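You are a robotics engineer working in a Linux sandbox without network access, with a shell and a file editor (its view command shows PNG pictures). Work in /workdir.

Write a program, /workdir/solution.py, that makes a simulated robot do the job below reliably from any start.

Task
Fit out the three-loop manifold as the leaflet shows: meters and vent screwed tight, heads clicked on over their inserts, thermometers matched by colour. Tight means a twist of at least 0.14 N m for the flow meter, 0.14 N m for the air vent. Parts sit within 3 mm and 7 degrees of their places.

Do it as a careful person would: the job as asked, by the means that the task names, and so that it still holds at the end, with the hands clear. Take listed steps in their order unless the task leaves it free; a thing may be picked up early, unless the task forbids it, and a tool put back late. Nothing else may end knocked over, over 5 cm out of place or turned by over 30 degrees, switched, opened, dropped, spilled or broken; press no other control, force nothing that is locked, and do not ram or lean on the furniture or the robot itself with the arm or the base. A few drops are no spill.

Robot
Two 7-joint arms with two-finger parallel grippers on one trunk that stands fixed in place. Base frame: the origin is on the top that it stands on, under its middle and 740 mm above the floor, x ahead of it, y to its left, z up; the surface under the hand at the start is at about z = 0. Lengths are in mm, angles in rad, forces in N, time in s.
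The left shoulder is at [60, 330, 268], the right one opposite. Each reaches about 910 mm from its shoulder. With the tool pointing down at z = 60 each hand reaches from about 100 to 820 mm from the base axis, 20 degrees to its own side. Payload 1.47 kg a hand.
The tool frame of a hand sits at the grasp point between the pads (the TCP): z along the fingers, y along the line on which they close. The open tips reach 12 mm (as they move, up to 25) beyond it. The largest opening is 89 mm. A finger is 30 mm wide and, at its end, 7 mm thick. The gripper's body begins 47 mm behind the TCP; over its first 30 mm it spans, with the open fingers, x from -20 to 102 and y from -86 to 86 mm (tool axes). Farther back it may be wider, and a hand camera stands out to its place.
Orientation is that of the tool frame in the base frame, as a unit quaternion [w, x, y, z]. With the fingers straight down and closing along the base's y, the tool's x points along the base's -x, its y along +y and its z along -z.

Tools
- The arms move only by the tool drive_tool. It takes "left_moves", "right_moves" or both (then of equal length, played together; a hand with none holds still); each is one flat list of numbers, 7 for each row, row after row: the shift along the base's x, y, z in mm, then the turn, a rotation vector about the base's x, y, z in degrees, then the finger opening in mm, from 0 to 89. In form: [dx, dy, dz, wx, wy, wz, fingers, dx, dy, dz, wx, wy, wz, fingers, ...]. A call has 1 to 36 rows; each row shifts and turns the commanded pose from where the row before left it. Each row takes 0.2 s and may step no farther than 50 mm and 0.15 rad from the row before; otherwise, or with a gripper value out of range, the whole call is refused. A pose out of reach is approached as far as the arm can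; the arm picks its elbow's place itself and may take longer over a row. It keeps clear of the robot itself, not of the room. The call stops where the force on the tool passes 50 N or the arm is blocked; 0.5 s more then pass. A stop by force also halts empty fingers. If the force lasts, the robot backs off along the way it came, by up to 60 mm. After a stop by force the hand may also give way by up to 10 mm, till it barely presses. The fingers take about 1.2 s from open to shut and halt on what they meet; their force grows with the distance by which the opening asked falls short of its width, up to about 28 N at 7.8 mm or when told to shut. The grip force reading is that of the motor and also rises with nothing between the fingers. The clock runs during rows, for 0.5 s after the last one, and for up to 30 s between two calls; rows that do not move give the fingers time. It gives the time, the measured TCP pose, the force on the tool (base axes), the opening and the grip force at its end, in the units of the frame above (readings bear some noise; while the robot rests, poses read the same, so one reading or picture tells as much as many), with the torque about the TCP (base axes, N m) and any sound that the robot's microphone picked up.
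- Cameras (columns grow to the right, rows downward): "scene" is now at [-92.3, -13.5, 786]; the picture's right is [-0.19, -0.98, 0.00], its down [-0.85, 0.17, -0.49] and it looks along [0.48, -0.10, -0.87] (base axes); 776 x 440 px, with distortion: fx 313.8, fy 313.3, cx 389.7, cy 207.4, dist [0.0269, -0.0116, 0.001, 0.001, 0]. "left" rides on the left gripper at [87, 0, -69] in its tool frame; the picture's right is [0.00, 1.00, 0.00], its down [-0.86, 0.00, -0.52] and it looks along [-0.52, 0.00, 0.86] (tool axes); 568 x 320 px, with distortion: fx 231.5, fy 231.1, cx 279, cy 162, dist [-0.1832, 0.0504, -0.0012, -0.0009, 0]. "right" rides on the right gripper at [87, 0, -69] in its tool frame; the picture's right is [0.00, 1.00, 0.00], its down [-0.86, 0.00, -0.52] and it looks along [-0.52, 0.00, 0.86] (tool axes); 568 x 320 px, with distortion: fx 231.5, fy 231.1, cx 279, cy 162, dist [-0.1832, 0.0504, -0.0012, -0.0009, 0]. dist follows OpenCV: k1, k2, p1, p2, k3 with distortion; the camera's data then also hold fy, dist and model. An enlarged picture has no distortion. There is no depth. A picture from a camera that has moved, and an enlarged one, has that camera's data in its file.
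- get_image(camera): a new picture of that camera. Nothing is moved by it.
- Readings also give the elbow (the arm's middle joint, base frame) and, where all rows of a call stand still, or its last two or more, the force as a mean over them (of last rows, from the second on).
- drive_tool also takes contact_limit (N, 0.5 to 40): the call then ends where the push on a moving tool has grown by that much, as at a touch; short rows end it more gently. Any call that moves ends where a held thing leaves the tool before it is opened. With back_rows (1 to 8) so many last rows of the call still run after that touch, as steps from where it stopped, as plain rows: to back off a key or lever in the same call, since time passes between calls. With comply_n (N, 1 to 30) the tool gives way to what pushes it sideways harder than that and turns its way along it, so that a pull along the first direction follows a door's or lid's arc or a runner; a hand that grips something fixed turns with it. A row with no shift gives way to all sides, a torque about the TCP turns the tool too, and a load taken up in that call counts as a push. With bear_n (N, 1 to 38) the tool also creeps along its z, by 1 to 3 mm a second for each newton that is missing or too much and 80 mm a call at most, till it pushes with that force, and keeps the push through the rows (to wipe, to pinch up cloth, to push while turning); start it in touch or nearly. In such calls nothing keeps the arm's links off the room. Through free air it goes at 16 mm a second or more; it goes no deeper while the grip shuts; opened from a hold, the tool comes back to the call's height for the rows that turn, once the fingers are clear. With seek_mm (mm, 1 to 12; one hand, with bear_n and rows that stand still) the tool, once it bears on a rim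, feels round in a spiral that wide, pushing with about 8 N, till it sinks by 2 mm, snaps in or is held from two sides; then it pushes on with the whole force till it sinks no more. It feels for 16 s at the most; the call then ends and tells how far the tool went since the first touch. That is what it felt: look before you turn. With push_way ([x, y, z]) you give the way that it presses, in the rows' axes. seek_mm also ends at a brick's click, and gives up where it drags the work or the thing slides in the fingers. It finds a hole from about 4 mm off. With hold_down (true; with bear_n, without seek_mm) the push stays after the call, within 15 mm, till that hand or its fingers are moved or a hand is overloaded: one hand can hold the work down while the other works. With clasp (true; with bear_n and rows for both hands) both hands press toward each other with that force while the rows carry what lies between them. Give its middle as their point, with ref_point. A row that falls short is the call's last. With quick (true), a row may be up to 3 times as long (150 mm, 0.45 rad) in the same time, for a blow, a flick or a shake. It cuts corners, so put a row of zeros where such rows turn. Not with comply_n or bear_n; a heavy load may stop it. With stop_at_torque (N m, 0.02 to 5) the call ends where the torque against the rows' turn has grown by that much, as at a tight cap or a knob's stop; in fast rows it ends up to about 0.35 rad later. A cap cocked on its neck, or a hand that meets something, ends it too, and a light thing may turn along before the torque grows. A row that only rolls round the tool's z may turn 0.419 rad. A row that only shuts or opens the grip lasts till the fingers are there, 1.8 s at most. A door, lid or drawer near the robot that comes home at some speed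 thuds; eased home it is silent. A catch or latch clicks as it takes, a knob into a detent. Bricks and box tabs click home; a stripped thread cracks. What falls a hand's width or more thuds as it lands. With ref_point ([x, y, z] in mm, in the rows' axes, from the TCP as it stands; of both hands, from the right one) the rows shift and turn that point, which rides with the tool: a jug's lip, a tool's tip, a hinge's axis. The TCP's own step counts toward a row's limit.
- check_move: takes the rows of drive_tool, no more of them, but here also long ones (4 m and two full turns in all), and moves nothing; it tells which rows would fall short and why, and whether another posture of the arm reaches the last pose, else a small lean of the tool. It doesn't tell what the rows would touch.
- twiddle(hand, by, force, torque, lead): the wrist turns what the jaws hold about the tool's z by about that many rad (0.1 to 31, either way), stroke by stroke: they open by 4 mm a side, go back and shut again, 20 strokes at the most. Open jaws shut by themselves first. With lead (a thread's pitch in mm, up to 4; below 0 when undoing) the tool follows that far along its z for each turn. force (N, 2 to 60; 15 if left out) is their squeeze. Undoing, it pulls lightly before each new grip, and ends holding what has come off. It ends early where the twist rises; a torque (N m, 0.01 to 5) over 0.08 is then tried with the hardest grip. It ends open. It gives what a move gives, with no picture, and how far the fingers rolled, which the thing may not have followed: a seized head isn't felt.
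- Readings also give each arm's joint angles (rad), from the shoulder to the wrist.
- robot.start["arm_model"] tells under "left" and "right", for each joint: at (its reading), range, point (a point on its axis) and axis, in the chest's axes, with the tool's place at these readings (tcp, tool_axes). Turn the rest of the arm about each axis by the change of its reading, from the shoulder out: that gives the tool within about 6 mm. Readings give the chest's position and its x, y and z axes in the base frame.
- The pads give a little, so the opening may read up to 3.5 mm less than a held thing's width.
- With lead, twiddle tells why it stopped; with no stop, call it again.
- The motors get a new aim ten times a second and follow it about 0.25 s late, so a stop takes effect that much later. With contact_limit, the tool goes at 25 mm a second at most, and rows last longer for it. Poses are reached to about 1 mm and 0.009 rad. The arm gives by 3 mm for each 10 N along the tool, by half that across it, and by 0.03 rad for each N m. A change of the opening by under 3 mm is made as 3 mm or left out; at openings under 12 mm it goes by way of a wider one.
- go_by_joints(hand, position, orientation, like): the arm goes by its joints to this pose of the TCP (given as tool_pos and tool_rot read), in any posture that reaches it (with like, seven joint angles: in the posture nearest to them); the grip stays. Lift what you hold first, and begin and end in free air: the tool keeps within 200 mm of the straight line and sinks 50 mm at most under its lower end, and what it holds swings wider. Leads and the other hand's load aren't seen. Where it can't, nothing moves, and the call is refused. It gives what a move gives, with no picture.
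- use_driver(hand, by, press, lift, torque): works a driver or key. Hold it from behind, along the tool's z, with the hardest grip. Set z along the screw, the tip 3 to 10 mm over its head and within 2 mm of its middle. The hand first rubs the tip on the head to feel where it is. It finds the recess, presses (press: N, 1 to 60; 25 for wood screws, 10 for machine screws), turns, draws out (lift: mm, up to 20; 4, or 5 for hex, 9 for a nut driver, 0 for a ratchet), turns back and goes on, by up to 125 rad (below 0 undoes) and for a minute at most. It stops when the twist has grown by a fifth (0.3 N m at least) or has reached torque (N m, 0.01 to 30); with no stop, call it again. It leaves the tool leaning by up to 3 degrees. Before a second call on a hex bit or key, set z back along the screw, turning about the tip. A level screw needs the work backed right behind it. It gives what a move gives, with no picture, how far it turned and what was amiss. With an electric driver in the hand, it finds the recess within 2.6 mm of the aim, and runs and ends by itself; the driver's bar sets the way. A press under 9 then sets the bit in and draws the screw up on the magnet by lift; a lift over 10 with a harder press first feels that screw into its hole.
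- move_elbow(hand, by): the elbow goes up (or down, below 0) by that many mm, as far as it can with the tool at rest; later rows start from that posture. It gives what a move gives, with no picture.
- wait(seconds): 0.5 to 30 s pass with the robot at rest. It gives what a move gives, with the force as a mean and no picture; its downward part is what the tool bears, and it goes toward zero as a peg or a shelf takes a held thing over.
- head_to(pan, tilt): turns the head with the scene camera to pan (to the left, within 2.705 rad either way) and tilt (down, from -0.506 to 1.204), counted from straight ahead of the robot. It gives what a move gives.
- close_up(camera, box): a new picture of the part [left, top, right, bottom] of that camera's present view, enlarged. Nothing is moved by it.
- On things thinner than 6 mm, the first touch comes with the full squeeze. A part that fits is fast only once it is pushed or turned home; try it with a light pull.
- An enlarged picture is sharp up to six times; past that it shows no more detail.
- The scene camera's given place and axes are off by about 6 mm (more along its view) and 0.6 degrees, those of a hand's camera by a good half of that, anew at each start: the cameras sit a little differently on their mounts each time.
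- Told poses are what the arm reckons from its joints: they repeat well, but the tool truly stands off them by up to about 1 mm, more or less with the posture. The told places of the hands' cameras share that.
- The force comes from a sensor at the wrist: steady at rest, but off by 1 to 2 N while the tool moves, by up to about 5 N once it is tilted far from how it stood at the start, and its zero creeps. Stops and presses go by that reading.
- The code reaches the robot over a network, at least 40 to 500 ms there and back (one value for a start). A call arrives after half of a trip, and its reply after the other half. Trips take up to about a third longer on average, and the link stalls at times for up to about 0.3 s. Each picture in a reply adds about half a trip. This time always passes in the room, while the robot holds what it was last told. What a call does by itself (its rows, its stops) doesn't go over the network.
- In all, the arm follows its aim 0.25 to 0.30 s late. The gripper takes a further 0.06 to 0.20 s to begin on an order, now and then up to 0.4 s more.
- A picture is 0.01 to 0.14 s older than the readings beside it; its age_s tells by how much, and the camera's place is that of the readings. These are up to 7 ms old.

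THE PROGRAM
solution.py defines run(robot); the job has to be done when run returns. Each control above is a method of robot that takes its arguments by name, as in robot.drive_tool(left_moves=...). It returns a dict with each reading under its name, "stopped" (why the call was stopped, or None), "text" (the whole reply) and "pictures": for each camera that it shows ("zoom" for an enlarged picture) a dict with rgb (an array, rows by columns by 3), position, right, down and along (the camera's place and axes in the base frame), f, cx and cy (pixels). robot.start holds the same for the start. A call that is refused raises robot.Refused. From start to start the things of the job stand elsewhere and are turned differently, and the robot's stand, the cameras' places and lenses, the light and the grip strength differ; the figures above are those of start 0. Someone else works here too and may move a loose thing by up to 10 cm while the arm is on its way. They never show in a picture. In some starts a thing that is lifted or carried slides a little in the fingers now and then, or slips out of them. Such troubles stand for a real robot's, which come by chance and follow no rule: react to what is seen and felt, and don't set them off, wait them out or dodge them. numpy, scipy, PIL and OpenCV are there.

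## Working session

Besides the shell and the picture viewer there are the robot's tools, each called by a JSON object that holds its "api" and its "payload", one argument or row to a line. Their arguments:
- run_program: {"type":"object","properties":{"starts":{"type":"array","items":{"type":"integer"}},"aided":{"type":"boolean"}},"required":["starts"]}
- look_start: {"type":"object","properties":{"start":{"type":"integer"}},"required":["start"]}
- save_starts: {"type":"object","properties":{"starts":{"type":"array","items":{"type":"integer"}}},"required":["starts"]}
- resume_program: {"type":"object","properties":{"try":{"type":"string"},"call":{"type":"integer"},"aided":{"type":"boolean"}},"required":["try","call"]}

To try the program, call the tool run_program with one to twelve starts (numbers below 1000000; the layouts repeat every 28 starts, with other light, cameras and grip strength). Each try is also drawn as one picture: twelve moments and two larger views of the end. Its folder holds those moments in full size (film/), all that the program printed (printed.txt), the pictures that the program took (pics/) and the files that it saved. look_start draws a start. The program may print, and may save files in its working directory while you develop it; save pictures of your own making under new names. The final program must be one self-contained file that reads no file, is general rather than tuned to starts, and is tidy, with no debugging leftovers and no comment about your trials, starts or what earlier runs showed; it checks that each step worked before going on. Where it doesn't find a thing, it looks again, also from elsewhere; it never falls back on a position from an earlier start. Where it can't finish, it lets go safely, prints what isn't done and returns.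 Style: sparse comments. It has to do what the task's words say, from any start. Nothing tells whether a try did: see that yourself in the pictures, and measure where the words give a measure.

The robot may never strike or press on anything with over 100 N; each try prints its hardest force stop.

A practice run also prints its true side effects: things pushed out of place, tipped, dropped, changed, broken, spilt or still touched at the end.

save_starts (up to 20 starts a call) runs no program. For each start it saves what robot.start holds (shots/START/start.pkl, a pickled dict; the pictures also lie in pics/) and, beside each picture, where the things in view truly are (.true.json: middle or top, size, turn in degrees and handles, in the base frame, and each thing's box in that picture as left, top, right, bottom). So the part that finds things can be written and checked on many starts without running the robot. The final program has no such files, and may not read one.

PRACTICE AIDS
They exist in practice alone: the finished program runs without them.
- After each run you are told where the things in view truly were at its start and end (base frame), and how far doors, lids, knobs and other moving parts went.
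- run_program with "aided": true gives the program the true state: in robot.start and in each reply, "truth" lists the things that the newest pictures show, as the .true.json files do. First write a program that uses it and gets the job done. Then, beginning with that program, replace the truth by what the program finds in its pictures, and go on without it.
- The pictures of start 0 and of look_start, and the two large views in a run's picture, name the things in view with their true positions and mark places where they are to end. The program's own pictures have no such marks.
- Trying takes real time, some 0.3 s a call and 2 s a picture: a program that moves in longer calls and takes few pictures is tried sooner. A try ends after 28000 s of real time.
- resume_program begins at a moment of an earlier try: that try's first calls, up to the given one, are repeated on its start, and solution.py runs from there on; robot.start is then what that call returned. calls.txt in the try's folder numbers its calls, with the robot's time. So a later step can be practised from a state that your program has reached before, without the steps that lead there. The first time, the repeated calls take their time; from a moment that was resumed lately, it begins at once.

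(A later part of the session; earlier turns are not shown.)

{"api": "run_program", "payload": {
  "starts": [121,149,177,205,233,261],
  "aided": true
}}

```text
start 121: the program ran to its end; ended at 2318 s after 977 calls; force stops 0; side effects: none; picture: runs/040_start121/film.png
truly, at the start (base frame, mm): valve insert middle [155.0, 151.0, 15.0], turned -95.0 degrees; valve insert middle [359.0, 48.0, 12.0], turned -34.0 degrees; valve insert middle [488.0, 92.0, 15.0], turned 69.0 degrees; blue thermometer middle [247.0, 198.0, 20.0], turned 88.0 degrees; red thermometer middle [425.0, 265.0, 18.0], turned -138.0 degrees; actuator head middle [382.0, -563.0, 27.0], turned -122.0 degrees; flow meter middle [208.0, -420.0, 14.0], turned 146.0 degrees; actuator head middle [284.0, -630.0, 20.0], turned 154.0 degrees; flow meter middle [293.0, -438.0, 13.0], turned -93.0 degrees; flow meter middle [338.0, -495.0, 45.0], turned -90.0 degrees; air vent middle [285.0, -273.0, 30.0], turned 143.0 degrees; meter holder middle [310.0, -495.0, 12.0], turned -90.0 degrees; manifold leaflet middle [600.0, -202.0, 133.0], turned -93.0 degrees; pipe coil middle [590.0, -600.0, 24.0], turned -90.0 degrees; valve holder middle [359.0, 136.0, 12.0], turned -96.0 degrees
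truly, at the end (base frame, mm): valve insert middle [244.0, -260.0, 80.0], turned -71.0 degrees; valve insert middle [244.0, -195.0, 80.0], turned 4.0 degrees; blue thermometer middle [244.0, -58.0, 78.0], turned 176.0 degrees; red thermometer middle [336.0, -58.0, 98.0], turned -42.0 degrees; actuator head middle [244.0, -260.0, 91.0], turned 29.0 degrees; flow meter middle [336.0, -130.0, 115.0], turned -73.0 degrees; actuator head middle [244.0, -130.0, 91.0], turned 75.0 degrees; flow meter middle [336.0, -195.0, 115.0], turned 5.0 degrees; actuator head middle [244.0, -195.0, 91.0], turned 106.0 degrees; flow meter middle [336.0, -260.0, 115.0], turned -157.0 degrees; air vent middle [336.0, -323.0, 114.0], turned -18.0 degrees
red thermometer: the fingers shut to 0 mm, not on the part as planned
The manifold is fitted out.
sim 2317 real 1848 cpu 143

start 149: the program ran to its end; ended at 2062 s after 918 calls; force stops 0; side effects: none; picture: runs/040_start149/film.png
truly, at the start (base frame, mm): valve insert middle [155.0, 151.0, 15.0], turned -95.0 degrees; valve insert middle [359.0, 48.0, 12.0], turned -34.0 degrees; valve insert middle [488.0, 92.0, 15.0], turned 69.0 degrees; blue thermometer middle [247.0, 198.0, 20.0], turned 88.0 degrees; red thermometer middle [425.0, 265.0, 18.0], turned -138.0 degrees; actuator head middle [382.0, -563.0, 27.0], turned -122.0 degrees; flow meter middle [208.0, -420.0, 14.0], turned 146.0 degrees; actuator head middle [284.0, -630.0, 20.0], turned 154.0 degrees; flow meter middle [293.0, -438.0, 13.0], turned -93.0 degrees; actuator head middle [161.0, -572.0, 20.0], turned 62.0 degrees; flow meter middle [338.0, -495.0, 45.0], turned -90.0 degrees; air vent middle [285.0, -273.0, 30.0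], turned 143.0 degrees; manifold leaflet middle [600.0, -202.0, 133.0], turned -93.0 degrees; valve holder middle [359.0, 136.0, 12.0], turned -96.0 degrees
truly, at the end (base frame, mm): valve insert middle [244.0, -260.0, 80.0], turned -48.0 degrees; valve insert middle [244.0, -195.0, 81.0], turned -19.0 degrees; blue thermometer middle [244.0, -58.0, 78.0], turned 177.0 degrees; red thermometer middle [336.0, -58.0, 98.0], turned -137.0 degrees; actuator head middle [244.0, -260.0, 91.0], turned -41.0 degrees; flow meter middle [336.0, -130.0, 115.0], turned -61.0 degrees; actuator head middle [244.0, -130.0, 91.0], turned 75.0 degrees; flow meter middle [336.0, -195.0, 115.0], turned -26.0 degrees; actuator head middle [244.0, -195.0, 91.0], turned 87.0 degrees; flow meter middle [336.0, -260.0, 115.0], turned 149.0 degrees; air vent middle [336.0, -323.0, 114.0], turned -29.0 degrees
The manifold is fitted out.
sim 2062 real 1643 cpu 106

start 177: the program ran to its end; ended at 2284 s after 1048 calls; force stops 0; side effects: none; picture: runs/040_start177/film.png
truly, at the start (base frame, mm): valve insert middle [155.0, 151.0, 15.0], turned -95.0 degrees; valve insert middle [359.0, 48.0, 12.0], turned -34.0 degrees; valve insert middle [488.0, 92.0, 15.0], turned 69.0 degrees; blue thermometer middle [247.0, 198.0, 20.0], turned 88.0 degrees; red thermometer middle [425.0, 265.0, 18.0], turned -138.0 degrees; actuator head middle [382.0, -563.0, 27.0], turned -122.0 degrees; flow meter middle [207.0, -420.0, 14.0], turned 146.0 degrees; actuator head middle [284.0, -630.0, 20.0], turned 154.0 degrees; flow meter middle [292.0, -438.0, 13.0], turned -93.0 degrees; actuator head middle [161.0, -572.0, 20.0], turned 62.0 degrees; air vent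 middle [285.0, -273.0, 30.0], turned 143.0 degrees; manifold leaflet middle [600.0, -202.0, 133.0], turned -93.0 degrees; valve holder middle [359.0, 136.0, 12.0], turned -96.0 degrees
truly, at the end (base frame, mm): valve insert middle [244.0, -260.0, 80.0], turned -96.0 degrees; valve insert middle [244.0, -195.0, 80.0], turned 3.0 degrees; blue thermometer middle [244.0, -58.0, 78.0], turned 177.0 degrees; red thermometer middle [336.0, -58.0, 98.0], turned 81.0 degrees; actuator head middle [244.0, -260.0, 91.0], turned -57.0 degrees; flow meter middle [336.0, -260.0, 115.0], turned -11.0 degrees; actuator head middle [244.0, -130.0, 91.0], turned 134.0 degrees; flow meter middle [336.0, -130.0, 115.0], turned -21.0 degrees; actuator head middle [244.0, -195.0, 91.0], turned 0.0 degrees; flow meter middle [336.0, -195.0, 115.0], turned 38.0 degrees; air vent middle [336.0, -323.0, 114.0], turned -30.0 degrees
flow meter: it is not in its port
air vent: the left hand did not get up: stopped in row 5 (left hand): the force on the tool changed by as much as was asked
The manifold is fitted out.
sim 2284 real 1862 cpu 134

start 205: the program ran to its end; ended at 2167 s after 993 calls; force stops 0; side effects: none; picture: runs/040_start205/film.png
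truly, at the start (base frame, mm): valve insert middle [155.0, 151.0, 15.0], turned -95.0 degrees; valve insert middle [359.0, 48.0, 12.0], turned -34.0 degrees; valve insert middle [488.0, 92.0, 15.0], turned 69.0 degrees; blue thermometer middle [247.0, 198.0, 20.0], turned 88.0 degrees; red thermometer middle [425.0, 265.0, 18.0], turned -138.0 degrees; actuator head middle [382.0, -563.0, 27.0], turned -122.0 degrees; flow meter middle [207.0, -420.0, 14.0], turned 146.0 degrees; actuator head middle [284.0, -630.0, 20.0], turned 154.0 degrees; flow meter middle [292.0, -438.0, 13.0], turned -93.0 degrees; actuator head middle [161.0, -572.0, 20.0], turned 62.0 degrees; flow meter middle [338.0, -495.0, 45.0], turned -90.0 degrees; air vent middle [285.0, -273.0, 30.0], turned 143.0 degrees; manifold leaflet middle [600.0, -202.0, 133.0], turned -93.0 degrees; valve holder middle [359.0, 136.0, 12.0], turned -96.0 degrees; staple carton middle [570.0, 300.0, 35.0], turned -78.0 degrees
truly, at the end (base frame, mm): valve insert middle [244.0, -195.0, 80.0], turned -50.0 degrees; valve insert middle [244.0, -260.0, 80.0], turned -94.0 degrees; blue thermometer middle [244.0, -58.0, 78.0], turned 179.0 degrees; red thermometer middle [336.0, -58.0, 98.0], turned -126.0 degrees; actuator head middle [244.0, -195.0, 91.0], turned 14.0 degrees; flow meter middle [336.0, -130.0, 115.0], turned 32.0 degrees; actuator head middle [244.0, -260.0, 91.0], turned 124.0 degrees; flow meter middle [336.0, -195.0, 115.0], turned -60.0 degrees; actuator head middle [244.0, -130.0, 91.0], turned 120.0 degrees; flow meter middle [336.0, -260.0, 115.0], turned 97.0 degrees; air vent middle [336.0, -323.0, 114.0], turned 46.0 degrees
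air vent: it is not in its port
actuator head: the fingers shut to 0 mm, not on the part as planned
The manifold is fitted out.
sim 2167 real 1763 cpu 107

start 233: the program ran to its end; ended at 2469 s after 1079 calls; force stops 1, the hardest at 50 N; side effects: none; picture: runs/040_start233/film.png
truly, at the start (base frame, mm): valve insert middle [155.0, 151.0, 15.0], turned -95.0 degrees; valve insert middle [359.0, 48.0, 12.0], turned -34.0 degrees; valve insert middle [488.0, 92.0, 15.0], turned 69.0 degrees; blue thermometer middle [247.0, 198.0, 20.0], turned 88.0 degrees; red thermometer middle [425.0, 265.0, 18.0], turned -138.0 degrees; actuator head middle [382.0, -563.0, 27.0], turned -122.0 degrees; flow meter middle [207.0, -420.0, 14.0], turned 146.0 degrees; actuator head middle [284.0, -630.0, 20.0], turned 154.0 degrees; flow meter middle [292.0, -438.0, 13.0], turned -93.0 degrees; actuator head middle [161.0, -572.0, 20.0], turned 62.0 degrees; flow meter middle [338.0, -495.0, 45.0], turned -90.0 degrees; air vent middle [285.0, -273.0, 30.0], turned 143.0 degrees; valve holder middle [359.0, 136.0, 12.0], turned -96.0 degrees; meter holder middle [310.0, -495.0, 12.0], turned -90.0 degrees; manifold leaflet middle [600.0, -202.0, 133.0], turned -93.0 degrees
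truly, at the end (base frame, mm): valve insert middle [244.0, -130.0, 80.0], turned -39.0 degrees; valve insert middle [244.0, -195.0, 80.0], turned -78.0 degrees; valve insert middle [244.0, -260.0, 80.0], turned -94.0 degrees; blue thermometer middle [244.0, -58.0, 78.0], turned 179.0 degrees; red thermometer middle [336.0, -58.0, 98.0], turned 6.0 degrees; actuator head middle [244.0, -260.0, 91.0], turned -51.0 degrees; flow meter middle [336.0, -130.0, 115.0], turned 29.0 degrees; actuator head middle [244.0, -130.0, 91.0], turned 120.0 degrees; flow meter middle [336.0, -195.0, 115.0], turned -1.0 degrees; actuator head middle [244.0, -195.0, 91.0], turned -75.0 degrees; flow meter middle [336.0, -260.0, 115.0], turned -72.0 degrees; air vent middle [336.0, -323.0, 114.0], turned -30.0 degrees
The manifold is fitted out.
sim 2468 real 1866 cpu 121

start 261: the program ran to its end; ended at 2840 s after 1223 calls; force stops 2, the hardest at 50 N; side effects: none; picture: runs/040_start261/film.png
truly, at the start (base frame, mm): valve insert middle [155.0, 151.0, 15.0], turned -95.0 degrees; valve insert middle [359.0, 48.0, 12.0], turned -34.0 degrees; valve insert middle [488.0, 92.0, 15.0], turned 69.0 degrees; blue thermometer middle [247.0, 198.0, 20.0], turned 88.0 degrees; red thermometer middle [425.0, 265.0, 18.0], turned -138.0 degrees; actuator head middle [382.0, -563.0, 27.0], turned -122.0 degrees; flow meter middle [207.0, -420.0, 14.0], turned 146.0 degrees; actuator head middle [284.0, -630.0, 20.0], turned 154.0 degrees; flow meter middle [292.0, -438.0, 13.0], turned -93.0 degrees; actuator head middle [161.0, -572.0, 20.0], turned 62.0 degrees; flow meter middle [338.0, -495.0, 45.0], turned -90.0 degrees; air vent middle [285.0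, -273.0, 30.0], turned 143.0 degrees; valve holder middle [359.0, 136.0, 12.0], turned -96.0 degrees; meter holder middle [310.0, -495.0, 12.0], turned -90.0 degrees; manifold leaflet middle [600.0, -202.0, 133.0], turned -93.0 degrees
truly, at the end (base frame, mm): valve insert middle [244.0, -130.0, 80.0], turned -130.0 degrees; valve insert middle [244.0, -260.0, 80.0], turned -94.0 degrees; valve insert middle [244.0, -195.0, 80.0], turned -19.0 degrees; blue thermometer middle [244.0, -58.0, 78.0], turned 176.0 degrees; red thermometer middle [336.0, -58.0, 98.0], turned 134.0 degrees; actuator head middle [244.0, -260.0, 91.0], turned -34.0 degrees; flow meter middle [336.0, -130.0, 115.0], turned 29.0 degrees; actuator head middle [244.0, -195.0, 91.0], turned 75.0 degrees; flow meter middle [336.0, -195.0, 115.0], turned 5.0 degrees; actuator head middle [244.0, -130.0, 91.0], turned 120.0 degrees; flow meter middle [336.0, -260.0, 115.0], turned 10.0 degrees; air vent middle [336.0, -323.0, 114.0], turned -76.0 degrees
air vent: it is no longer where it was
valve insert: the left arm has no free way
The manifold is fitted out.
sim 2840 real 2587 cpu 550
```

```bash
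cd /workdir; for s in 121 149 177 205 233 261; do echo "== $s"; grep -nE "FETCH air vent|TAKE air vent|UNBLOCK|SLIDE|!!|PLAN .* air vent|force on the tool passed|overload|50 N" runs/040_start$s/log.txt | cut -c1-220; done; ls runs/040_start261 | head
```

```text
== 121
225: 791.0 #278 FETCH air vent 0
235: 805.3 #291 PLAN fetch air vent 1798 cost inf 0.8s plan_291_20
236: 805.3 #291 PLAN plan_aside air vent 2254 cost 5.0 12.1s plan_291_21
237: 805.3 #291 TAKE air vent [285.0, -272.0, 28.0] tilt 89 sc 0.50 n2 rest1 err [0.4, 1.2, -2.0] Ttilt 84 arm left cost 5.0 w 52 firm False open 61.0 at [289.6, -270.6, 50.2] tilt 1 set [125.0, 6.3, 38.3] tilt 0
258: 884.2 #319 FETCH air vent 1
264: 891.2 #326 PLAN fetch air vent 1798 cost 2.0 1.2s 
265: 891.2 #326 TAKE air vent [125.0, 11.0, 16.0] tilt 89 sc 0.58 n2 rest1 err [0.0, 0.1, -0.0] Ttilt 90 arm right cost 2.0 w 32 firm True open 46.0 at [125.6, 10.5, 33.9] tilt 27 set [349.2, -335.2, 118.3] tilt 62
655:2041.8 #853 !! take the fingers shut to 0 mm, not on the part as planned
656:2041.8 #853 !! fetch the fingers shut to 0 mm, not on the part as planned
== 149
220: 747.3 #265 FETCH air vent 0
226: 756.2 #273 PLAN fetch air vent 1798 cost inf 0.7s plan_273_19
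227: 756.2 #273 PLAN plan_aside air vent 2254 cost 5.1 9.9s plan_273_20
228: 756.2 #273 TAKE air vent [285.0, -272.0, 28.0] tilt 89 sc 0.55 n2 rest1 err [0.1, 1.4, -2.0] Ttilt 84 arm left cost 5.1 w 52 firm False open 61.0 at [289.2, -270.6, 50.2] tilt 1 set [102.8, -117.7, 38.3] tilt 0
249: 835.6 #304 FETCH air vent 1
259: 871.4 #326 PLAN fetch air vent 1798 cost 2.0 1.7s 
260: 871.4 #326 TAKE air vent [100.0, -114.0, 16.0] tilt 90 sc 0.48 n2 rest1 err [0.2, 0.7, -0.0] Ttilt 90 arm right cost 2.0 w 32 firm True open 46.0 at [86.7, -114.0, 33.9] tilt 37 set [336.0, -340.6, 132.5] tilt 53
== 177
83: 219.8 #134 !! feel it is not in its port
84: 219.8 #134 !! fasten it is not in its port
260: 692.2 #303 !! hover the left arm cannot come down at [ 105. -122.   27.]
316: 904.0 #369 FETCH air vent 0
322: 911.2 #376 PLAN fetch air vent 1798 cost inf 0.8s plan_376_33
323: 911.2 #376 PLAN plan_aside air vent 2254 cost 5.4 10.2s plan_376_34
324: 911.2 #376 TAKE air vent [284.0, -272.0, 28.0] tilt 89 sc 0.62 n2 rest1 err [-0.8, 0.7, -2.0] Ttilt 84 arm left cost 5.4 w 56 firm False open 65.0 at [284.4, -271.8, 49.6] tilt 1 set [100.1, -115.7, 37.6] tilt 0
340: 971.6 #398 !! take the left hand did not get up: stopped in row 5 (left hand): the force on the tool changed by as much as was asked
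341: 971.6 #398 !! fetch the left hand did not get up: stopped in row 5 (left hand): the force on the tool changed by as much as was asked
344: 973.6 #399 FETCH air vent 1
350: 999.9 #412 PLAN fetch air vent 1798 cost inf 0.7s plan_412_37
351: 999.9 #412 PLAN plan_aside air vent 2254 cost 4.2 8.7s plan_412_38
352: 999.9 #412 TAKE air vent [284.0, -296.0, 28.0] tilt 90 sc 0.62 n2 rest1 err [-0.6, -0.7, -3.0] Ttilt 90 arm right cost 4.2 w 52 firm False open 57.0 at [284.4, -295.3, 47.3] tilt 0 set [100.0, 84.2, 35.3] tilt 0
372:1061.1 #437 FETCH air vent 2
380:1088.3 #452 PLAN fetch air vent 1798 cost 1.4 1.6s 
381:1088.3 #452 TAKE air vent [99.0, 85.0, 16.0] tilt 90 sc 0.58 n2 rest1 err [-0.6, 0.5, -0.0] Ttilt 90 arm right cost 1.4 w 32 firm True open 41.0 at [106.1, 90.8, 33.2] tilt 28 set [348.4, -334.7, 128.2] tilt 62
== 205
223: 763.3 #274 FETCH air vent 0
229: 772.5 #282 PLAN fetch air vent 1798 cost inf 0.9s plan_282_19
230: 772.5 #282 PLAN plan_aside air vent 2254 cost 7.5 6.5s plan_282_20
231: 772.5 #282 TAKE air vent [285.0, -273.0, 28.0] tilt 86 sc 0.56 n2 rest0 err [-0.3, -0.1, -1.8] Ttilt 84 arm right cost 7.5 w 52 firm False open 57.0 at [285.5, -271.4, 50.3] tilt 4 set [124.8, 59.5, 38.3] tilt 0
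251: 827.5 #305 FETCH air vent 1
258: 855.8 #320 PLAN fetch air vent 1798 cost 2.8 1.4s 
259: 855.8 #320 TAKE air vent [125.0, 60.0, 16.0] tilt 90 sc 0.49 n2 rest1 err [-0.5, 0.2, -0.0] Ttilt 90 arm left cost 2.8 w 32 firm True open 46.0 at [124.2, 45.7, 33.8] tilt 28 set [351.6, -313.8, 133.5] tilt 62
293: 942.5 #363 !! feel it is not in its port
294: 942.5 #363 !! fasten it is not in its port
297: 944.9 #364 FETCH air vent 2
310: 957.2 #375 PLAN fetch air vent 1798 cost 2.2 0.4s 
311: 957.2 #375 TAKE air vent [309.0, -421.0, 16.0] tilt 90 sc 0.64 n2 rest1 err [-0.8, -0.5, -0.0] Ttilt 90 arm right cost 2.2 w 32 firm True open 41.0 at [306.6, -423.4, 33.2] tilt 28 set [348.4, -334.9, 115.8] tilt 62
567:1687.8 #729 !! take the fingers shut to 0 mm, not on the part as planned
568:1687.8 #729 !! fetch the fingers shut to 0 mm, not on the part as planned
== 233
221: 768.6 #267 FETCH air vent 0
234: 785.8 #281 PLAN fetch air vent 1798 cost inf 0.8s plan_281_21
235: 785.8 #281 PLAN plan_aside air vent 2254 cost 5.7 13.7s plan_281_22
236: 785.8 #281 TAKE air vent [285.0, -273.0, 28.0] tilt 89 sc 0.55 n2 rest1 err [0.5, 0.4, -2.0] Ttilt 84 arm left cost 5.7 w 50 firm False open 55.0 at [289.5, -271.1, 50.5] tilt 1 set [103.1, -118.4, 38.6] tilt 0
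257: 873.1 #313 FETCH air vent 1
263: 902.2 #327 PLAN fetch air vent 1798 cost 2.0 1.8s 
264: 902.2 #327 TAKE air vent [101.0, -115.0, 16.0] tilt 90 sc 0.49 n2 rest1 err [0.8, -0.2, -0.0] Ttilt 90 arm right cost 2.0 w 32 firm True open 46.0 at [87.3, -114.9, 33.9] tilt 37 set [335.8, -341.2, 132.5] tilt 53
626:2052.0 #878     drive r [-0.4, -0.1, -2.0, 0.0, 0.0, 0.0]  -> [243.2, -130.0, 142.7] gap 0.0 F [-0.8, 0.4, 0.9] ['heard: snap', 'stopped in row 1 (right hand): the force on the tool passed its limit at 50 N (the read
== 261
223: 727.7 #277 FETCH air vent 0
233: 737.7 #287 PLAN fetch air vent 1798 cost inf 0.7s plan_287_20
234: 737.7 #287 PLAN plan_aside air vent 2254 cost 6.1 10.9s plan_287_21
235: 737.7 #287 TAKE air vent [285.0, -272.0, 28.0] tilt 89 sc 0.55 n2 rest1 err [0.3, 1.2, -2.0] Ttilt 84 arm left cost 6.1 w 50 firm False open 55.0 at [289.2, -270.4, 50.5] tilt 1 set [103.1, -117.7, 38.6] tilt 0
241: 773.0 #299 !! take it is no longer where it was
242: 773.0 #299 !! fetch it is no longer where it was
244: 773.0 #299 FETCH air vent 1
250: 798.3 #312 PLAN fetch air vent 1798 cost inf 0.9s plan_312_24
251: 798.3 #312 PLAN plan_aside air vent 2254 cost 48.2 12.0s plan_312_25
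252: 798.3 #312 UNBLOCK 
253: 798.3 #312 PLAN plan_aside air vent 2254 cost 48.2 11.6s plan_312_26
254: 798.3 #312 PLAN plan_aside air vent 2254 cost 48.3 10.9s plan_312_27
255: 798.3 #312 PLAN plan_aside air vent 2254 cost 48.2 11.1s plan_312_28
256: 798.3 #312 SLIDE air vent [286.0, -273.0, 28.0] tilt 89 sc 0.54 n2 rest1 err [0.9, 0.3, -2.0] Ttilt 84 arm left cost 10.1 at [281.3, -280.1, 68.4] tilt 1 set [285.6, -317.4, 68.4]
266: 865.0 #329 FETCH air vent 2
272: 887.7 #342 PLAN fetch air vent 1798 cost inf 0.7s plan_342_30
273: 887.7 #342 PLAN plan_aside air vent 2254 cost inf 2.6s plan_342_31
274: 887.7 #342 UNBLOCK 
275: 887.7 #342 PLAN plan_aside air vent 2254 cost inf 2.7s plan_342_32
276: 887.7 #342 PLAN plan_aside air vent 2254 cost inf 2.6s plan_342_33
277: 887.7 #342 PLAN plan_aside air vent 2254 cost inf 2.8s plan_342_34
278: 887.7 #342 SLIDE air vent [303.0, -287.0, 28.0] tilt 90 sc 0.53 n2 rest1 err [1.4, -0.1, -3.0] Ttilt 90 arm right cost 11.8 at [292.2, -300.0, 70.5] tilt 10 set [284.2, -336.0, 70.5]
287: 927.5 #352 FETCH air vent 3
293: 935.6 #360 PLAN fetch air vent 1798 cost inf 0.8s plan_360_36
294: 935.6 #360 PLAN plan_aside air vent 2254 cost inf 2.5s plan_360_37
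295: 935.6 #360 UNBLOCK 
296: 935.6 #360 PLAN plan_aside air vent 2254 cost inf 2.6s plan_360_38
297: 935.6 #360 PLAN plan_aside air vent 2254 cost inf 2.7s plan_360_39
298: 935.6 #360 PLAN plan_aside air vent 2254 cost inf 2.7s plan_360_40
299: 935.6 #360 SLIDE air vent [302.0, -295.0, 28.0] tilt 90 sc 0.50 n2 rest1 err [0.9, 0.1, -3.0] Ttilt 90 arm right cost 10.7 at [299.3, -293.6, 70.5] tilt 10 set [287.3, -329.6, 70.5]
308: 984.6 #371 FETCH air vent 4
314: 991.8 #379 PLAN fetch air vent 1798 cost inf 0.8s plan_379_42
315: 991.8 #379 PLAN plan_aside air vent 2254 cost inf 2.3s plan_379_43
316: 991.8 #379 UNBLOCK 
317: 991.8 #379 PLAN plan_aside air vent 2254 cost inf 2.3s plan_379_44
318: 991.8 #379 PLAN plan_aside air vent 2254 cost inf 2.3s plan_379_45
319: 991.8 #379 PLAN plan_aside air vent 2254 cost inf 2.3s plan_379_46
320: 991.8 #379 SLIDE air vent [301.0, -296.0, 28.0] tilt 90 sc 0.50 n2 rest1 err [0.3, 1.2, -2.9] Ttilt 90 arm left cost 10.7 at [299.1, -315.6, 70.5] tilt 10 set [287.1, -351.6, 70.5]
329:1048.8 #396 FETCH air vent 5
339:1076.8 #415 PLAN fetch air vent 1798 cost inf 0.2s plan_415_49
340:1076.8 #415 PLAN plan_aside air vent 2254 cost inf 0.9s plan_415_50
341:1076.8 #415 UNBLOCK 
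342:1076.8 #415 PLAN plan_aside air vent 2254 cost inf 1.0s plan_415_51
343:1076.8 #415 PLAN plan_aside air vent 2254 cost inf 1.0s plan_415_52
344:1076.8 #415 PLAN plan_aside air vent 2254 cost inf 0.9s plan_415_53
345:1076.8 #415 SLIDE air vent [302.0, -298.0, 16.0] tilt 90 sc 0.44 n2 rest1 err [1.6, -0.8, -14.9] Ttilt 90 arm right cost 19.3 at [300.5, -307.0, 56.3] tilt 0 set [286.9, -306.9, 56.3]
352:1095.7 #423 FETCH air vent 6
358:1103.7 #431 PLAN fetch air vent 1798 cost inf 0.7s plan_431_55
359:1103.7 #431 PLAN plan_aside air vent 2254 cost inf 2.8s plan_431_56
360:1103.7 #431 UNBLOCK 
361:1103.7 #431 PLAN plan_aside air vent 2254 cost inf 2.7s plan_431_57
362:1103.7 #431 PLAN plan_aside air vent 2254 cost inf 2.9s plan_431_58
363:1103.7 #431 PLAN plan_aside air vent 2254 cost inf 2.8s plan_431_59
364:1103.7 #431 SLIDE air vent [301.0, -296.0, 30.0] tilt 94 sc 0.49 n2 rest0 err [1.0, 0.8, -0.9] Ttilt 90 arm right cost 10.3 at [298.1, -297.9, 72.5] tilt 14 set [286.1, -333.9, 72.5]
373:1150.3 #440 FETCH air vent 7
379:1156.1 #447 PLAN fetch air vent 1798 cost inf 0.8s plan_447_61
380:1156.1 #447 PLAN plan_aside air vent 2254 cost inf 2.6s plan_447_62
381:1156.1 #447 UNBLOCK 
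382:1156.1 #447 PLAN plan_aside air vent 2254 cost inf 2.8s plan_447_63
383:1156.1 #447 PLAN plan_aside air vent 2254 cost inf 2.9s plan_447_64
384:1156.1 #447 PLAN plan_aside air vent 2254 cost inf 2.7s plan_447_65
385:1156.1 #447 SLIDE air vent [301.0, -299.0, 28.0] tilt 90 sc 0.54 n2 rest1 err [0.8, 0.3, -3.0] Ttilt 90 arm left cost 10.1 at [289.7, -311.7, 70.5] tilt 10 set [281.4, -350.1, 70.5]
394:1218.6 #463 FETCH air vent 8
400:1242.0 #476 PLAN fetch air vent 1798 cost inf 0.7s plan_476_67
401:1242.0 #476 PLAN plan_aside air vent 2254 cost inf 2.6s plan_476_68
402:1242.0 #476 UNBLOCK 
403:1242.0 #476 PLAN plan_aside air vent 2254 cost inf 2.7s plan_476_69
404:1242.0 #476 PLAN plan_aside air vent 2254 cost inf 2.6s plan_476_70
405:1242.0 #476 PLAN plan_aside air vent 2254 cost inf 2.6s plan_476_71
406:1242.0 #476 SLIDE air vent [300.0, -298.0, 28.0] tilt 90 sc 0.56 n2 rest1 err [1.3, 0.6, -3.0] Ttilt 90 arm right cost 11.3 at [299.1, -307.5, 68.3] tilt 0 set [287.1, -343.5, 68.3]
415:1291.2 #486 FETCH air vent 9
421:1299.2 #494 PLAN fetch air vent 1798 cost inf 0.8s plan_494_73
422:1299.2 #494 PLAN plan_aside air vent 2254 cost inf 2.8s plan_494_74
423:1299.2 #494 UNBLOCK 
424:1299.2 #494 PLAN plan_aside air vent 2254 cost inf 2.8s plan_494_75
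425:1299.2 #494 PLAN plan_aside air vent 2254 cost inf 2.8s plan_494_76
426:1299.2 #494 PLAN plan_aside air vent 2254 cost inf 2.7s plan_494_77
427:1299.2 #494 SLIDE air vent [299.0, -300.0, 28.0] tilt 90 sc 0.59 n2 rest1 err [0.4, -0.0, -3.0] Ttilt 90 arm right cost 11.4 at [294.6, -317.2, 71.1] tilt 50 set [287.2, -337.9, 71.1]
436:1349.0 #503 FETCH air vent 10
442:1357.7 #511 PLAN fetch air vent 1798 cost inf 0.5s plan_511_79
443:1357.7 #511 PLAN plan_aside air vent 2254 cost inf 2.3s plan_511_80
444:1357.7 #511 UNBLOCK 
445:1357.7 #511 PLAN plan_aside air vent 2254 cost inf 2.3s plan_511_81
446:1357.7 #511 PLAN plan_aside air vent 2254 cost inf 2.2s plan_511_82
447:1357.7 #511 PLAN plan_aside air vent 2254 cost inf 2.3s plan_511_83
448:1357.7 #511 SLIDE air vent [298.0, -301.0, 28.0] tilt 90 sc 0.58 n2 rest1 err [0.7, 0.3, -3.0] Ttilt 90 arm right cost 11.0 at [295.7, -320.5, 70.4] tilt 10 set [287.7, -356.5, 70.4]
457:1409.0 #521 FETCH air vent 11
467:1419.6 #534 PLAN fetch air vent 1798 cost inf 0.5s plan_534_86
468:1419.6 #534 PLAN plan_aside air vent 2254 cost inf 2.4s plan_534_87
469:1419.6 #534 UNBLOCK 
470:1419.6 #534 PLAN plan_aside air vent 2254 cost inf 2.6s plan_534_88
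471:1419.6 #534 PLAN plan_aside air vent 2254 cost inf 2.6s plan_534_89
472:1419.6 #534 PLAN plan_aside air vent 2254 cost inf 2.5s plan_534_90
473:1419.6 #534 SLIDE air vent [298.0, -301.0, 28.0] tilt 90 sc 0.59 n2 rest1 err [1.3, -0.5, -3.0] Ttilt 90 arm right cost 11.1 at [294.5, -318.9, 71.2] tilt 50 set [286.5, -350.9, 71.2]
482:1467.2 #544 FETCH air vent 12
488:1473.8 #552 PLAN fetch air vent 1798 cost inf 0.8s plan_552_92
489:1473.8 #552 PLAN plan_aside air vent 2254 cost inf 2.7s plan_552_93
490:1473.8 #552 UNBLOCK 
491:1473.8 #552 PLAN plan_aside air vent 2254 cost inf 2.8s plan_552_94
492:1473.8 #552 PLAN plan_aside air vent 2254 cost inf 2.8s plan_552_95
493:1473.8 #552 PLAN plan_aside air vent 2254 cost inf 2.8s plan_552_96
494:1473.8 #552 SLIDE air vent [299.0, -299.0, 29.0] tilt 91 sc 0.55 n2 rest0 err [1.3, -0.1, -1.8] Ttilt 90 arm right cost 11.1 at [300.1, -290.4, 69.5] tilt 1 set [288.1, -326.4, 69.5]
503:1526.9 #562 FETCH air vent 13
509:1532.7 #569 PLAN fetch air vent 1798 cost inf 0.4s plan_569_98
510:1532.7 #569 PLAN plan_aside air vent 2254 cost 3.1 10.4s 
511:1532.7 #569 TAKE air vent [294.0, -323.0, 28.0] tilt 91 sc 0.60 n2 rest1 err [0.6, 0.6, -2.0] Ttilt 94 arm left cost 3.1 w 60 firm False open 69.0 at [281.6, -322.5, 48.8] tilt 1 set [133.5, 18.3, 36.8] tilt 0
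529:1611.7 #600 FETCH air vent 14
535:1616.9 #607 PLAN fetch air vent 1798 cost 2.0 0.9s 
536:1616.9 #607 TAKE air vent [124.0, 10.0, 16.0] tilt 90 sc 0.52 n2 rest1 err [-0.8, 0.8, -0.0] Ttilt 90 arm right cost 2.0 w 32 firm True open 41.0 at [126.5, 7.5, 33.2] tilt 28 set [348.2, -334.6, 115.8] tilt 62
667:2082.6 #804 !! travel left the left arm has no free way from [1.038, -0.909, 0.22, 2.826, 0.353, 1.21, -1.539] to [2.292, -0.273, -0.191, 2.851, -0.828, 1.31, 2.681] [106.0, 108.0, 112.0]
668:2082.6 #804 !! hover the left arm has no free way
669:2082.6 #804 !! take the left arm has no free way
670:2082.6 #804 !! fetch the left arm has no free way
825:2461.8 #1019     drive r [-0.5, -1.0, -2.0, 0.0, 0.0, 0.0]  -> [243.0, -130.2, 142.5] gap 0.0 F [0.3, -0.3, -1.1] ['heard: snap', 'stopped in row 1 (right hand): the force on the tool passed its limit at 50 N (the re
916:2634.6 #1123     drive r [-0.9, -0.3, -2.0, 0.0, 0.0, 0.0]  -> [244.0, -260.7, 142.5] gap 0.0 F [0.1, -0.2, -1.4] ['heard: snap', 'stopped in row 1 (right hand): the force on the tool passed its limit at 50 N (the re
calls.txt
dump
film
film.png
log.txt
pics
printed.txt
solution.py
```

```bash
cd /workdir; sed -n 222,266p runs/040_start261/log.txt | cut -c1-260; echo; sed -n 324,345p runs/040_start177/log.txt | cut -c1-300; cat dev/logs.py
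```

```text
 727.7 #277     drive r [0.0, 0.0, 21.5, 0.0, 0.0, 0.0] {'contact_limit': 15} -> [336.3, -259.6, 192.0] gap 0.0 F [0.2, -0.2, -0.5] 
 727.7 #277 FETCH air vent 0
 727.7 #277 SEARCH air vent
 730.9 #279     TRAVEL  r [258.0, -146.0, 311.0] dev 0.18 dt 3.2
 732.9 #280     drive r [0.0, 0.0, 0.0, 0.0, 0.0, 0.0]  -> [258.4, -146.1, 311.1] gap 89.0 F [0.1, 0.0, -0.5] 
 732.9 #281 FIND 1 None 0.1s find_281_18
 732.9 #281        air vent [285.0, -271.0, 33.0] tilt 79 sc 0.58 n1 rest0 err [0.0, 1.5, 3.0] Ttilt 84
 735.0 #283     TRAVEL  r [258.0, -245.0, 228.0] dev 0.14 dt 2.1
 737.7 #286     TRAVEL  r [279.0, -305.0, 221.0] dev 0.15 dt 2.7
 737.7 #287 FIND 2 [285.0, -271.0, 33.0] 0.2s find_287_19
 737.7 #287        air vent [285.0, -272.0, 28.0] tilt 89 sc 0.55 n2 rest1 err [0.3, 1.2, -2.0] Ttilt 84
 737.7 #287 PLAN fetch air vent 1798 cost inf 0.7s plan_287_20
 737.7 #287 PLAN plan_aside air vent 2254 cost 6.1 10.9s plan_287_21
 737.7 #287 TAKE air vent [285.0, -272.0, 28.0] tilt 89 sc 0.55 n2 rest1 err [0.3, 1.2, -2.0] Ttilt 84 arm left cost 6.1 w 50 firm False open 55.0 at [289.2, -270.4, 50.5] tilt 1 set [103.1, -117.7, 38.6] tilt 0
 751.5 #288     drive l [0.0, 0.0, 0.0, 0.0, 0.0, 0.0]  -> [39.4, 729.6, 357.9] gap 54.7 F [0.2, 0.3, 0.3] 
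 751.5 #288 HOVER left [289.0, -270.0, 51.0] tilt 1
 758.7 #291     TRAVEL  r [40.0, -730.0, 358.0] dev 0.05 dt 7.2
 773.0 #297     TRAVEL  l [290.0, -270.0, 109.0] dev 0.08 dt 14.3
 773.0 #299 LAST air vent [286.0, -272.0, 28.0] tilt 89 sc 0.12 n0 rest1 err [1.1, 1.1, -2.0] Ttilt 84 shift [0.8, -0.1, 0.0] last_299_22
 773.0 #299 !! take it is no longer where it was
 773.0 #299 !! fetch it is no longer where it was
 773.0 #299 RECOVER 
 773.0 #299 FETCH air vent 1
 789.1 #305     TRAVEL  l [40.0, 730.0, 358.0] dev 0.04 dt 16.1
 795.3 #307     TRAVEL  r [291.0, -310.0, 224.0] dev 0.19 dt 6.2
 798.3 #311     TRAVEL  r [282.0, -239.0, 215.0] dev 0.01 dt 3.0
 798.3 #312 FIND 2 [285.0, -272.0, 28.0] 0.3s find_312_23
 798.3 #312        air vent [286.0, -273.0, 28.0] tilt 89 sc 0.54 n2 rest1 err [0.9, 0.3, -2.0] Ttilt 84
 798.3 #312 PLAN fetch air vent 1798 cost inf 0.9s plan_312_24
 798.3 #312 PLAN plan_aside air vent 2254 cost 48.2 12.0s plan_312_25
 798.3 #312 UNBLOCK 
 798.3 #312 PLAN plan_aside air vent 2254 cost 48.2 11.6s plan_312_26
 798.3 #312 PLAN plan_aside air vent 2254 cost 48.3 10.9s plan_312_27
 798.3 #312 PLAN plan_aside air vent 2254 cost 48.2 11.1s plan_312_28
 798.3 #312 SLIDE air vent [286.0, -273.0, 28.0] tilt 89 sc 0.54 n2 rest1 err [0.9, 0.3, -2.0] Ttilt 84 arm left cost 10.1 at [281.3, -280.1, 68.4] tilt 1 set [285.6, -317.4, 68.4]
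 830.1 #313     drive l [0.0, 0.0, 0.0, 0.0, 0.0, 0.0]  -> [40.2, 730.0, 358.0] gap 0.0 F [0.3, 0.5, 0.2] 
 830.1 #313 HOVER left [281.0, -280.0, 68.0] tilt 1
 838.2 #317     TRAVEL  r [40.0, -730.0, 358.0] dev 0.08 dt 8.1
 852.3 #323     TRAVEL  l [282.0, -279.0, 122.0] dev 0.02 dt 14.1
 854.8 #325     drive l [-0.7, -0.9, -41.8, -0.1, -0.0, 0.0] {'contact_limit': 4} -> [280.7, -280.2, 81.7] gap 0.0 F [0.2, 0.4, 0.2] 
 858.0 #326     drive l [0.6, 0.0, -19.3, 0.0, 0.0, 0.0] {'contact_limit': 3} -> [280.8, -280.5, 71.4] gap 0.0 F [0.1, 0.2, 1.0] ['stopped in row 13 (left hand): the force on the tool changed by as much as was asked; the commanded pose now l']
 858.9 #327     drive l [0.0, 0.0, -1.5, 0.0, 0.0, 0.0]  -> [280.9, -280.7, 71.4] gap 0.0 F [0.1, 0.6, 2.5] 
 862.1 #328     drive l [4.5, -37.3, -2.0, 0.1, -0.1, 29.9] {'contact_limit': 10} -> [284.2, -318.3, 67.1] gap 0.0 F [0.2, 0.2, 0.2] 
 865.0 #329     drive l [-0.1, 0.4, 55.1, 0.0, 0.0, 0.0] {'contact_limit': 15} -> [284.4, -317.8, 123.3] gap 0.0 F [0.3, 0.6, 0.3] 
 865.0 #329 FETCH air vent 2

 911.2 #376 TAKE air vent [284.0, -272.0, 28.0] tilt 89 sc 0.62 n2 rest1 err [-0.8, 0.7, -2.0] Ttilt 84 arm left cost 5.4 w 56 firm False open 65.0 at [284.4, -271.8, 49.6] tilt 1 set [100.1, -115.7, 37.6] tilt 0
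 924.3 #377     drive l [0.0, 0.0, 0.0, 0.0, 0.0, 0.0]  -> [40.6, 730.0, 358.2] gap 65.3 F [0.7, 0.5, -0.1] 
 924.3 #377 HOVER left [284.0, -272.0, 50.0] tilt 1
 931.6 #380     TRAVEL  r [39.0, -730.0, 358.0] dev 0.04 dt 7.3
 948.2 #386     TRAVEL  l [284.0, -272.0, 108.0] dev 0.00 dt 16.6
 948.2 #388 LAST air vent [283.0, -272.0, 28.0] tilt 89 sc 0.41 n0 rest1 err [-2.4, 0.7, -2.0] Ttilt 84 shift [-1.6, 0.0, 0.0] last_388_35
 950.3 #389     drive l [0.3, 1.1, -0.5, 0.1, -0.0, 0.1]  -> [283.9, -270.4, 106.5] gap 65.3 F [0.8, 0.5, 0.0] 
 954.9 #390     drive l [0.5, -1.4, -56.9, 0.0, 0.0, 0.0] {'contact_limit': 4} -> [283.3, -272.2, 49.3] gap 65.3 F [1.1, 0.4, -0.3] 
 956.7 #391     drive l [0.0, 0.0, 0.0, 0.0, 0.0, 0.0]  -> [283.9, -272.3, 50.2] gap 51.5 F [0.9, 0.6, 0.6] 
 958.2 #392     drive l [0.0, 0.0, 5.0, 0.0, 0.0, 0.0] {'contact_limit': 4} -> [283.7, -272.1, 54.1] gap 51.5 F [0.8, 0.5, -1.2] 
 960.4 #393     drive l [0.2, -20.3, 1.1, -0.0, 0.0, 15.0] {'contact_limit': 6} -> [283.7, -292.9, 56.4] gap 51.5 F [0.9, 0.6, -1.1] 
 963.0 #394     drive l [-0.2, 0.7, 45.0, 0.0, 0.0, 0.0] {'contact_limit': 6} -> [283.3, -292.9, 76.8] gap 50.9 F [0.6, 0.3, -1.4] ['stopped in row 10 (left hand): the force on the tool changed by as much as was asked; the commanded pose now l']
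 966.4 #395     drive l [0.0, 0.0, -28.6, 0.0, 0.0, 0.0] {'contact_limit': 3} -> [283.7, -292.5, 55.5] gap 50.9 F [0.5, 1.0, 0.2] ['stopped in row 14 (left hand): the force on the tool changed by as much as was asked; the commanded pose now l']
 968.1 #396 LET_GO foot [293.0, -264.4, 32.7]
 969.5 #397     drive l [0.0, 0.0, 0.0, 0.0, 0.0, 0.0]  -> [283.9, -292.5, 55.5] gap 60.2 F [1.3, 0.6, -0.1] 
 971.6 #398     drive l [-0.2, 0.9, 52.3, 0.0, 0.0, 0.0] {'contact_limit': 15} -> [284.4, -292.6, 76.5] gap 60.2 F [1.7, 0.2, 0.2] ['stopped in row 5 (left hand): the force on the tool changed by as much as was asked; the commanded pose now li']
 971.6 #398 !! take the left hand did not get up: stopped in row 5 (left hand): the force on the tool changed by as much as was asked
 971.6 #398 !! fetch the left hand did not get up: stopped in row 5 (left hand): the force on the tool changed by as much as was asked
 971.6 #398 RECOVER 
 973.6 #399     drive l [-0.1, 0.6, 31.3, 0.0, 0.0, 0.0] {'contact_limit': 15} -> [283.5, -291.5, 106.7] gap 60.2 F [1.0, 0.5, -0.1] 
 973.6 #399 FETCH air vent 1
 990.7 #405     TRAVEL  l [40.0, 730.0, 358.0] dev 0.05 dt 17.1
import sys; sys.path.insert(0,'/workdir/dev')
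from util import *
exec(load_src('9'))
KINDS=(METER, VENT, INSERT, HEAD, RED_DIAL, BLUE_DIAL); NAMES={k.name:k for k in KINDS}
def mkview(d):
    p,R=d['told']; v=View(dict(position=p,right=R[:,0],down=R[:,1],along=R[:,2],f=d['f'],cx=d['centre'][0],cy=d['centre'][1],rgb=cv2.imdecode(d['jpg'],1)),d['camera'],d['gain'],np.zeros(6),[Shape(*s) for s in d['blinds']])
    v.eye,v.R,v.truth=d['eye'],d['R'],d['truth']; return v
def dump(run,name):
    return pickle.load(open(glob.glob(f'/workdir/runs/{run}/dump/{name}*.pkl')[0],'rb'))
def mkpart(t): return Part(NAMES[t[0]],*t[1:])
class FakeRobot:
    def __init__(s,state): s.start=state
def mkfitter(d):
    f=Fitter(FakeRobot(d['state'])); b=f.bench
    b.manifold,b.clutter,b.holders=([Shape(*s) for s in d[k]] for k in ('manifold','clutter','holders'))
    b.parts=[mkpart(t) for t in d['parts']]; b.overview=mkview(d['overview'])
    b.ports=[Port(NAMES[n],m,p and mkpart(p),done) for n,m,p,done in d['ports']]
    ys=[s.centre[1] for s in b.holders+b.manifold+TRUNK]+[p.middle[1] for p in b.parts]; b.span=d.get('span') or (min(ys)+40,max(ys)-40)
    return f,min(b.parts,key=lambda p:norm(p.p-d['part'][1]))
```

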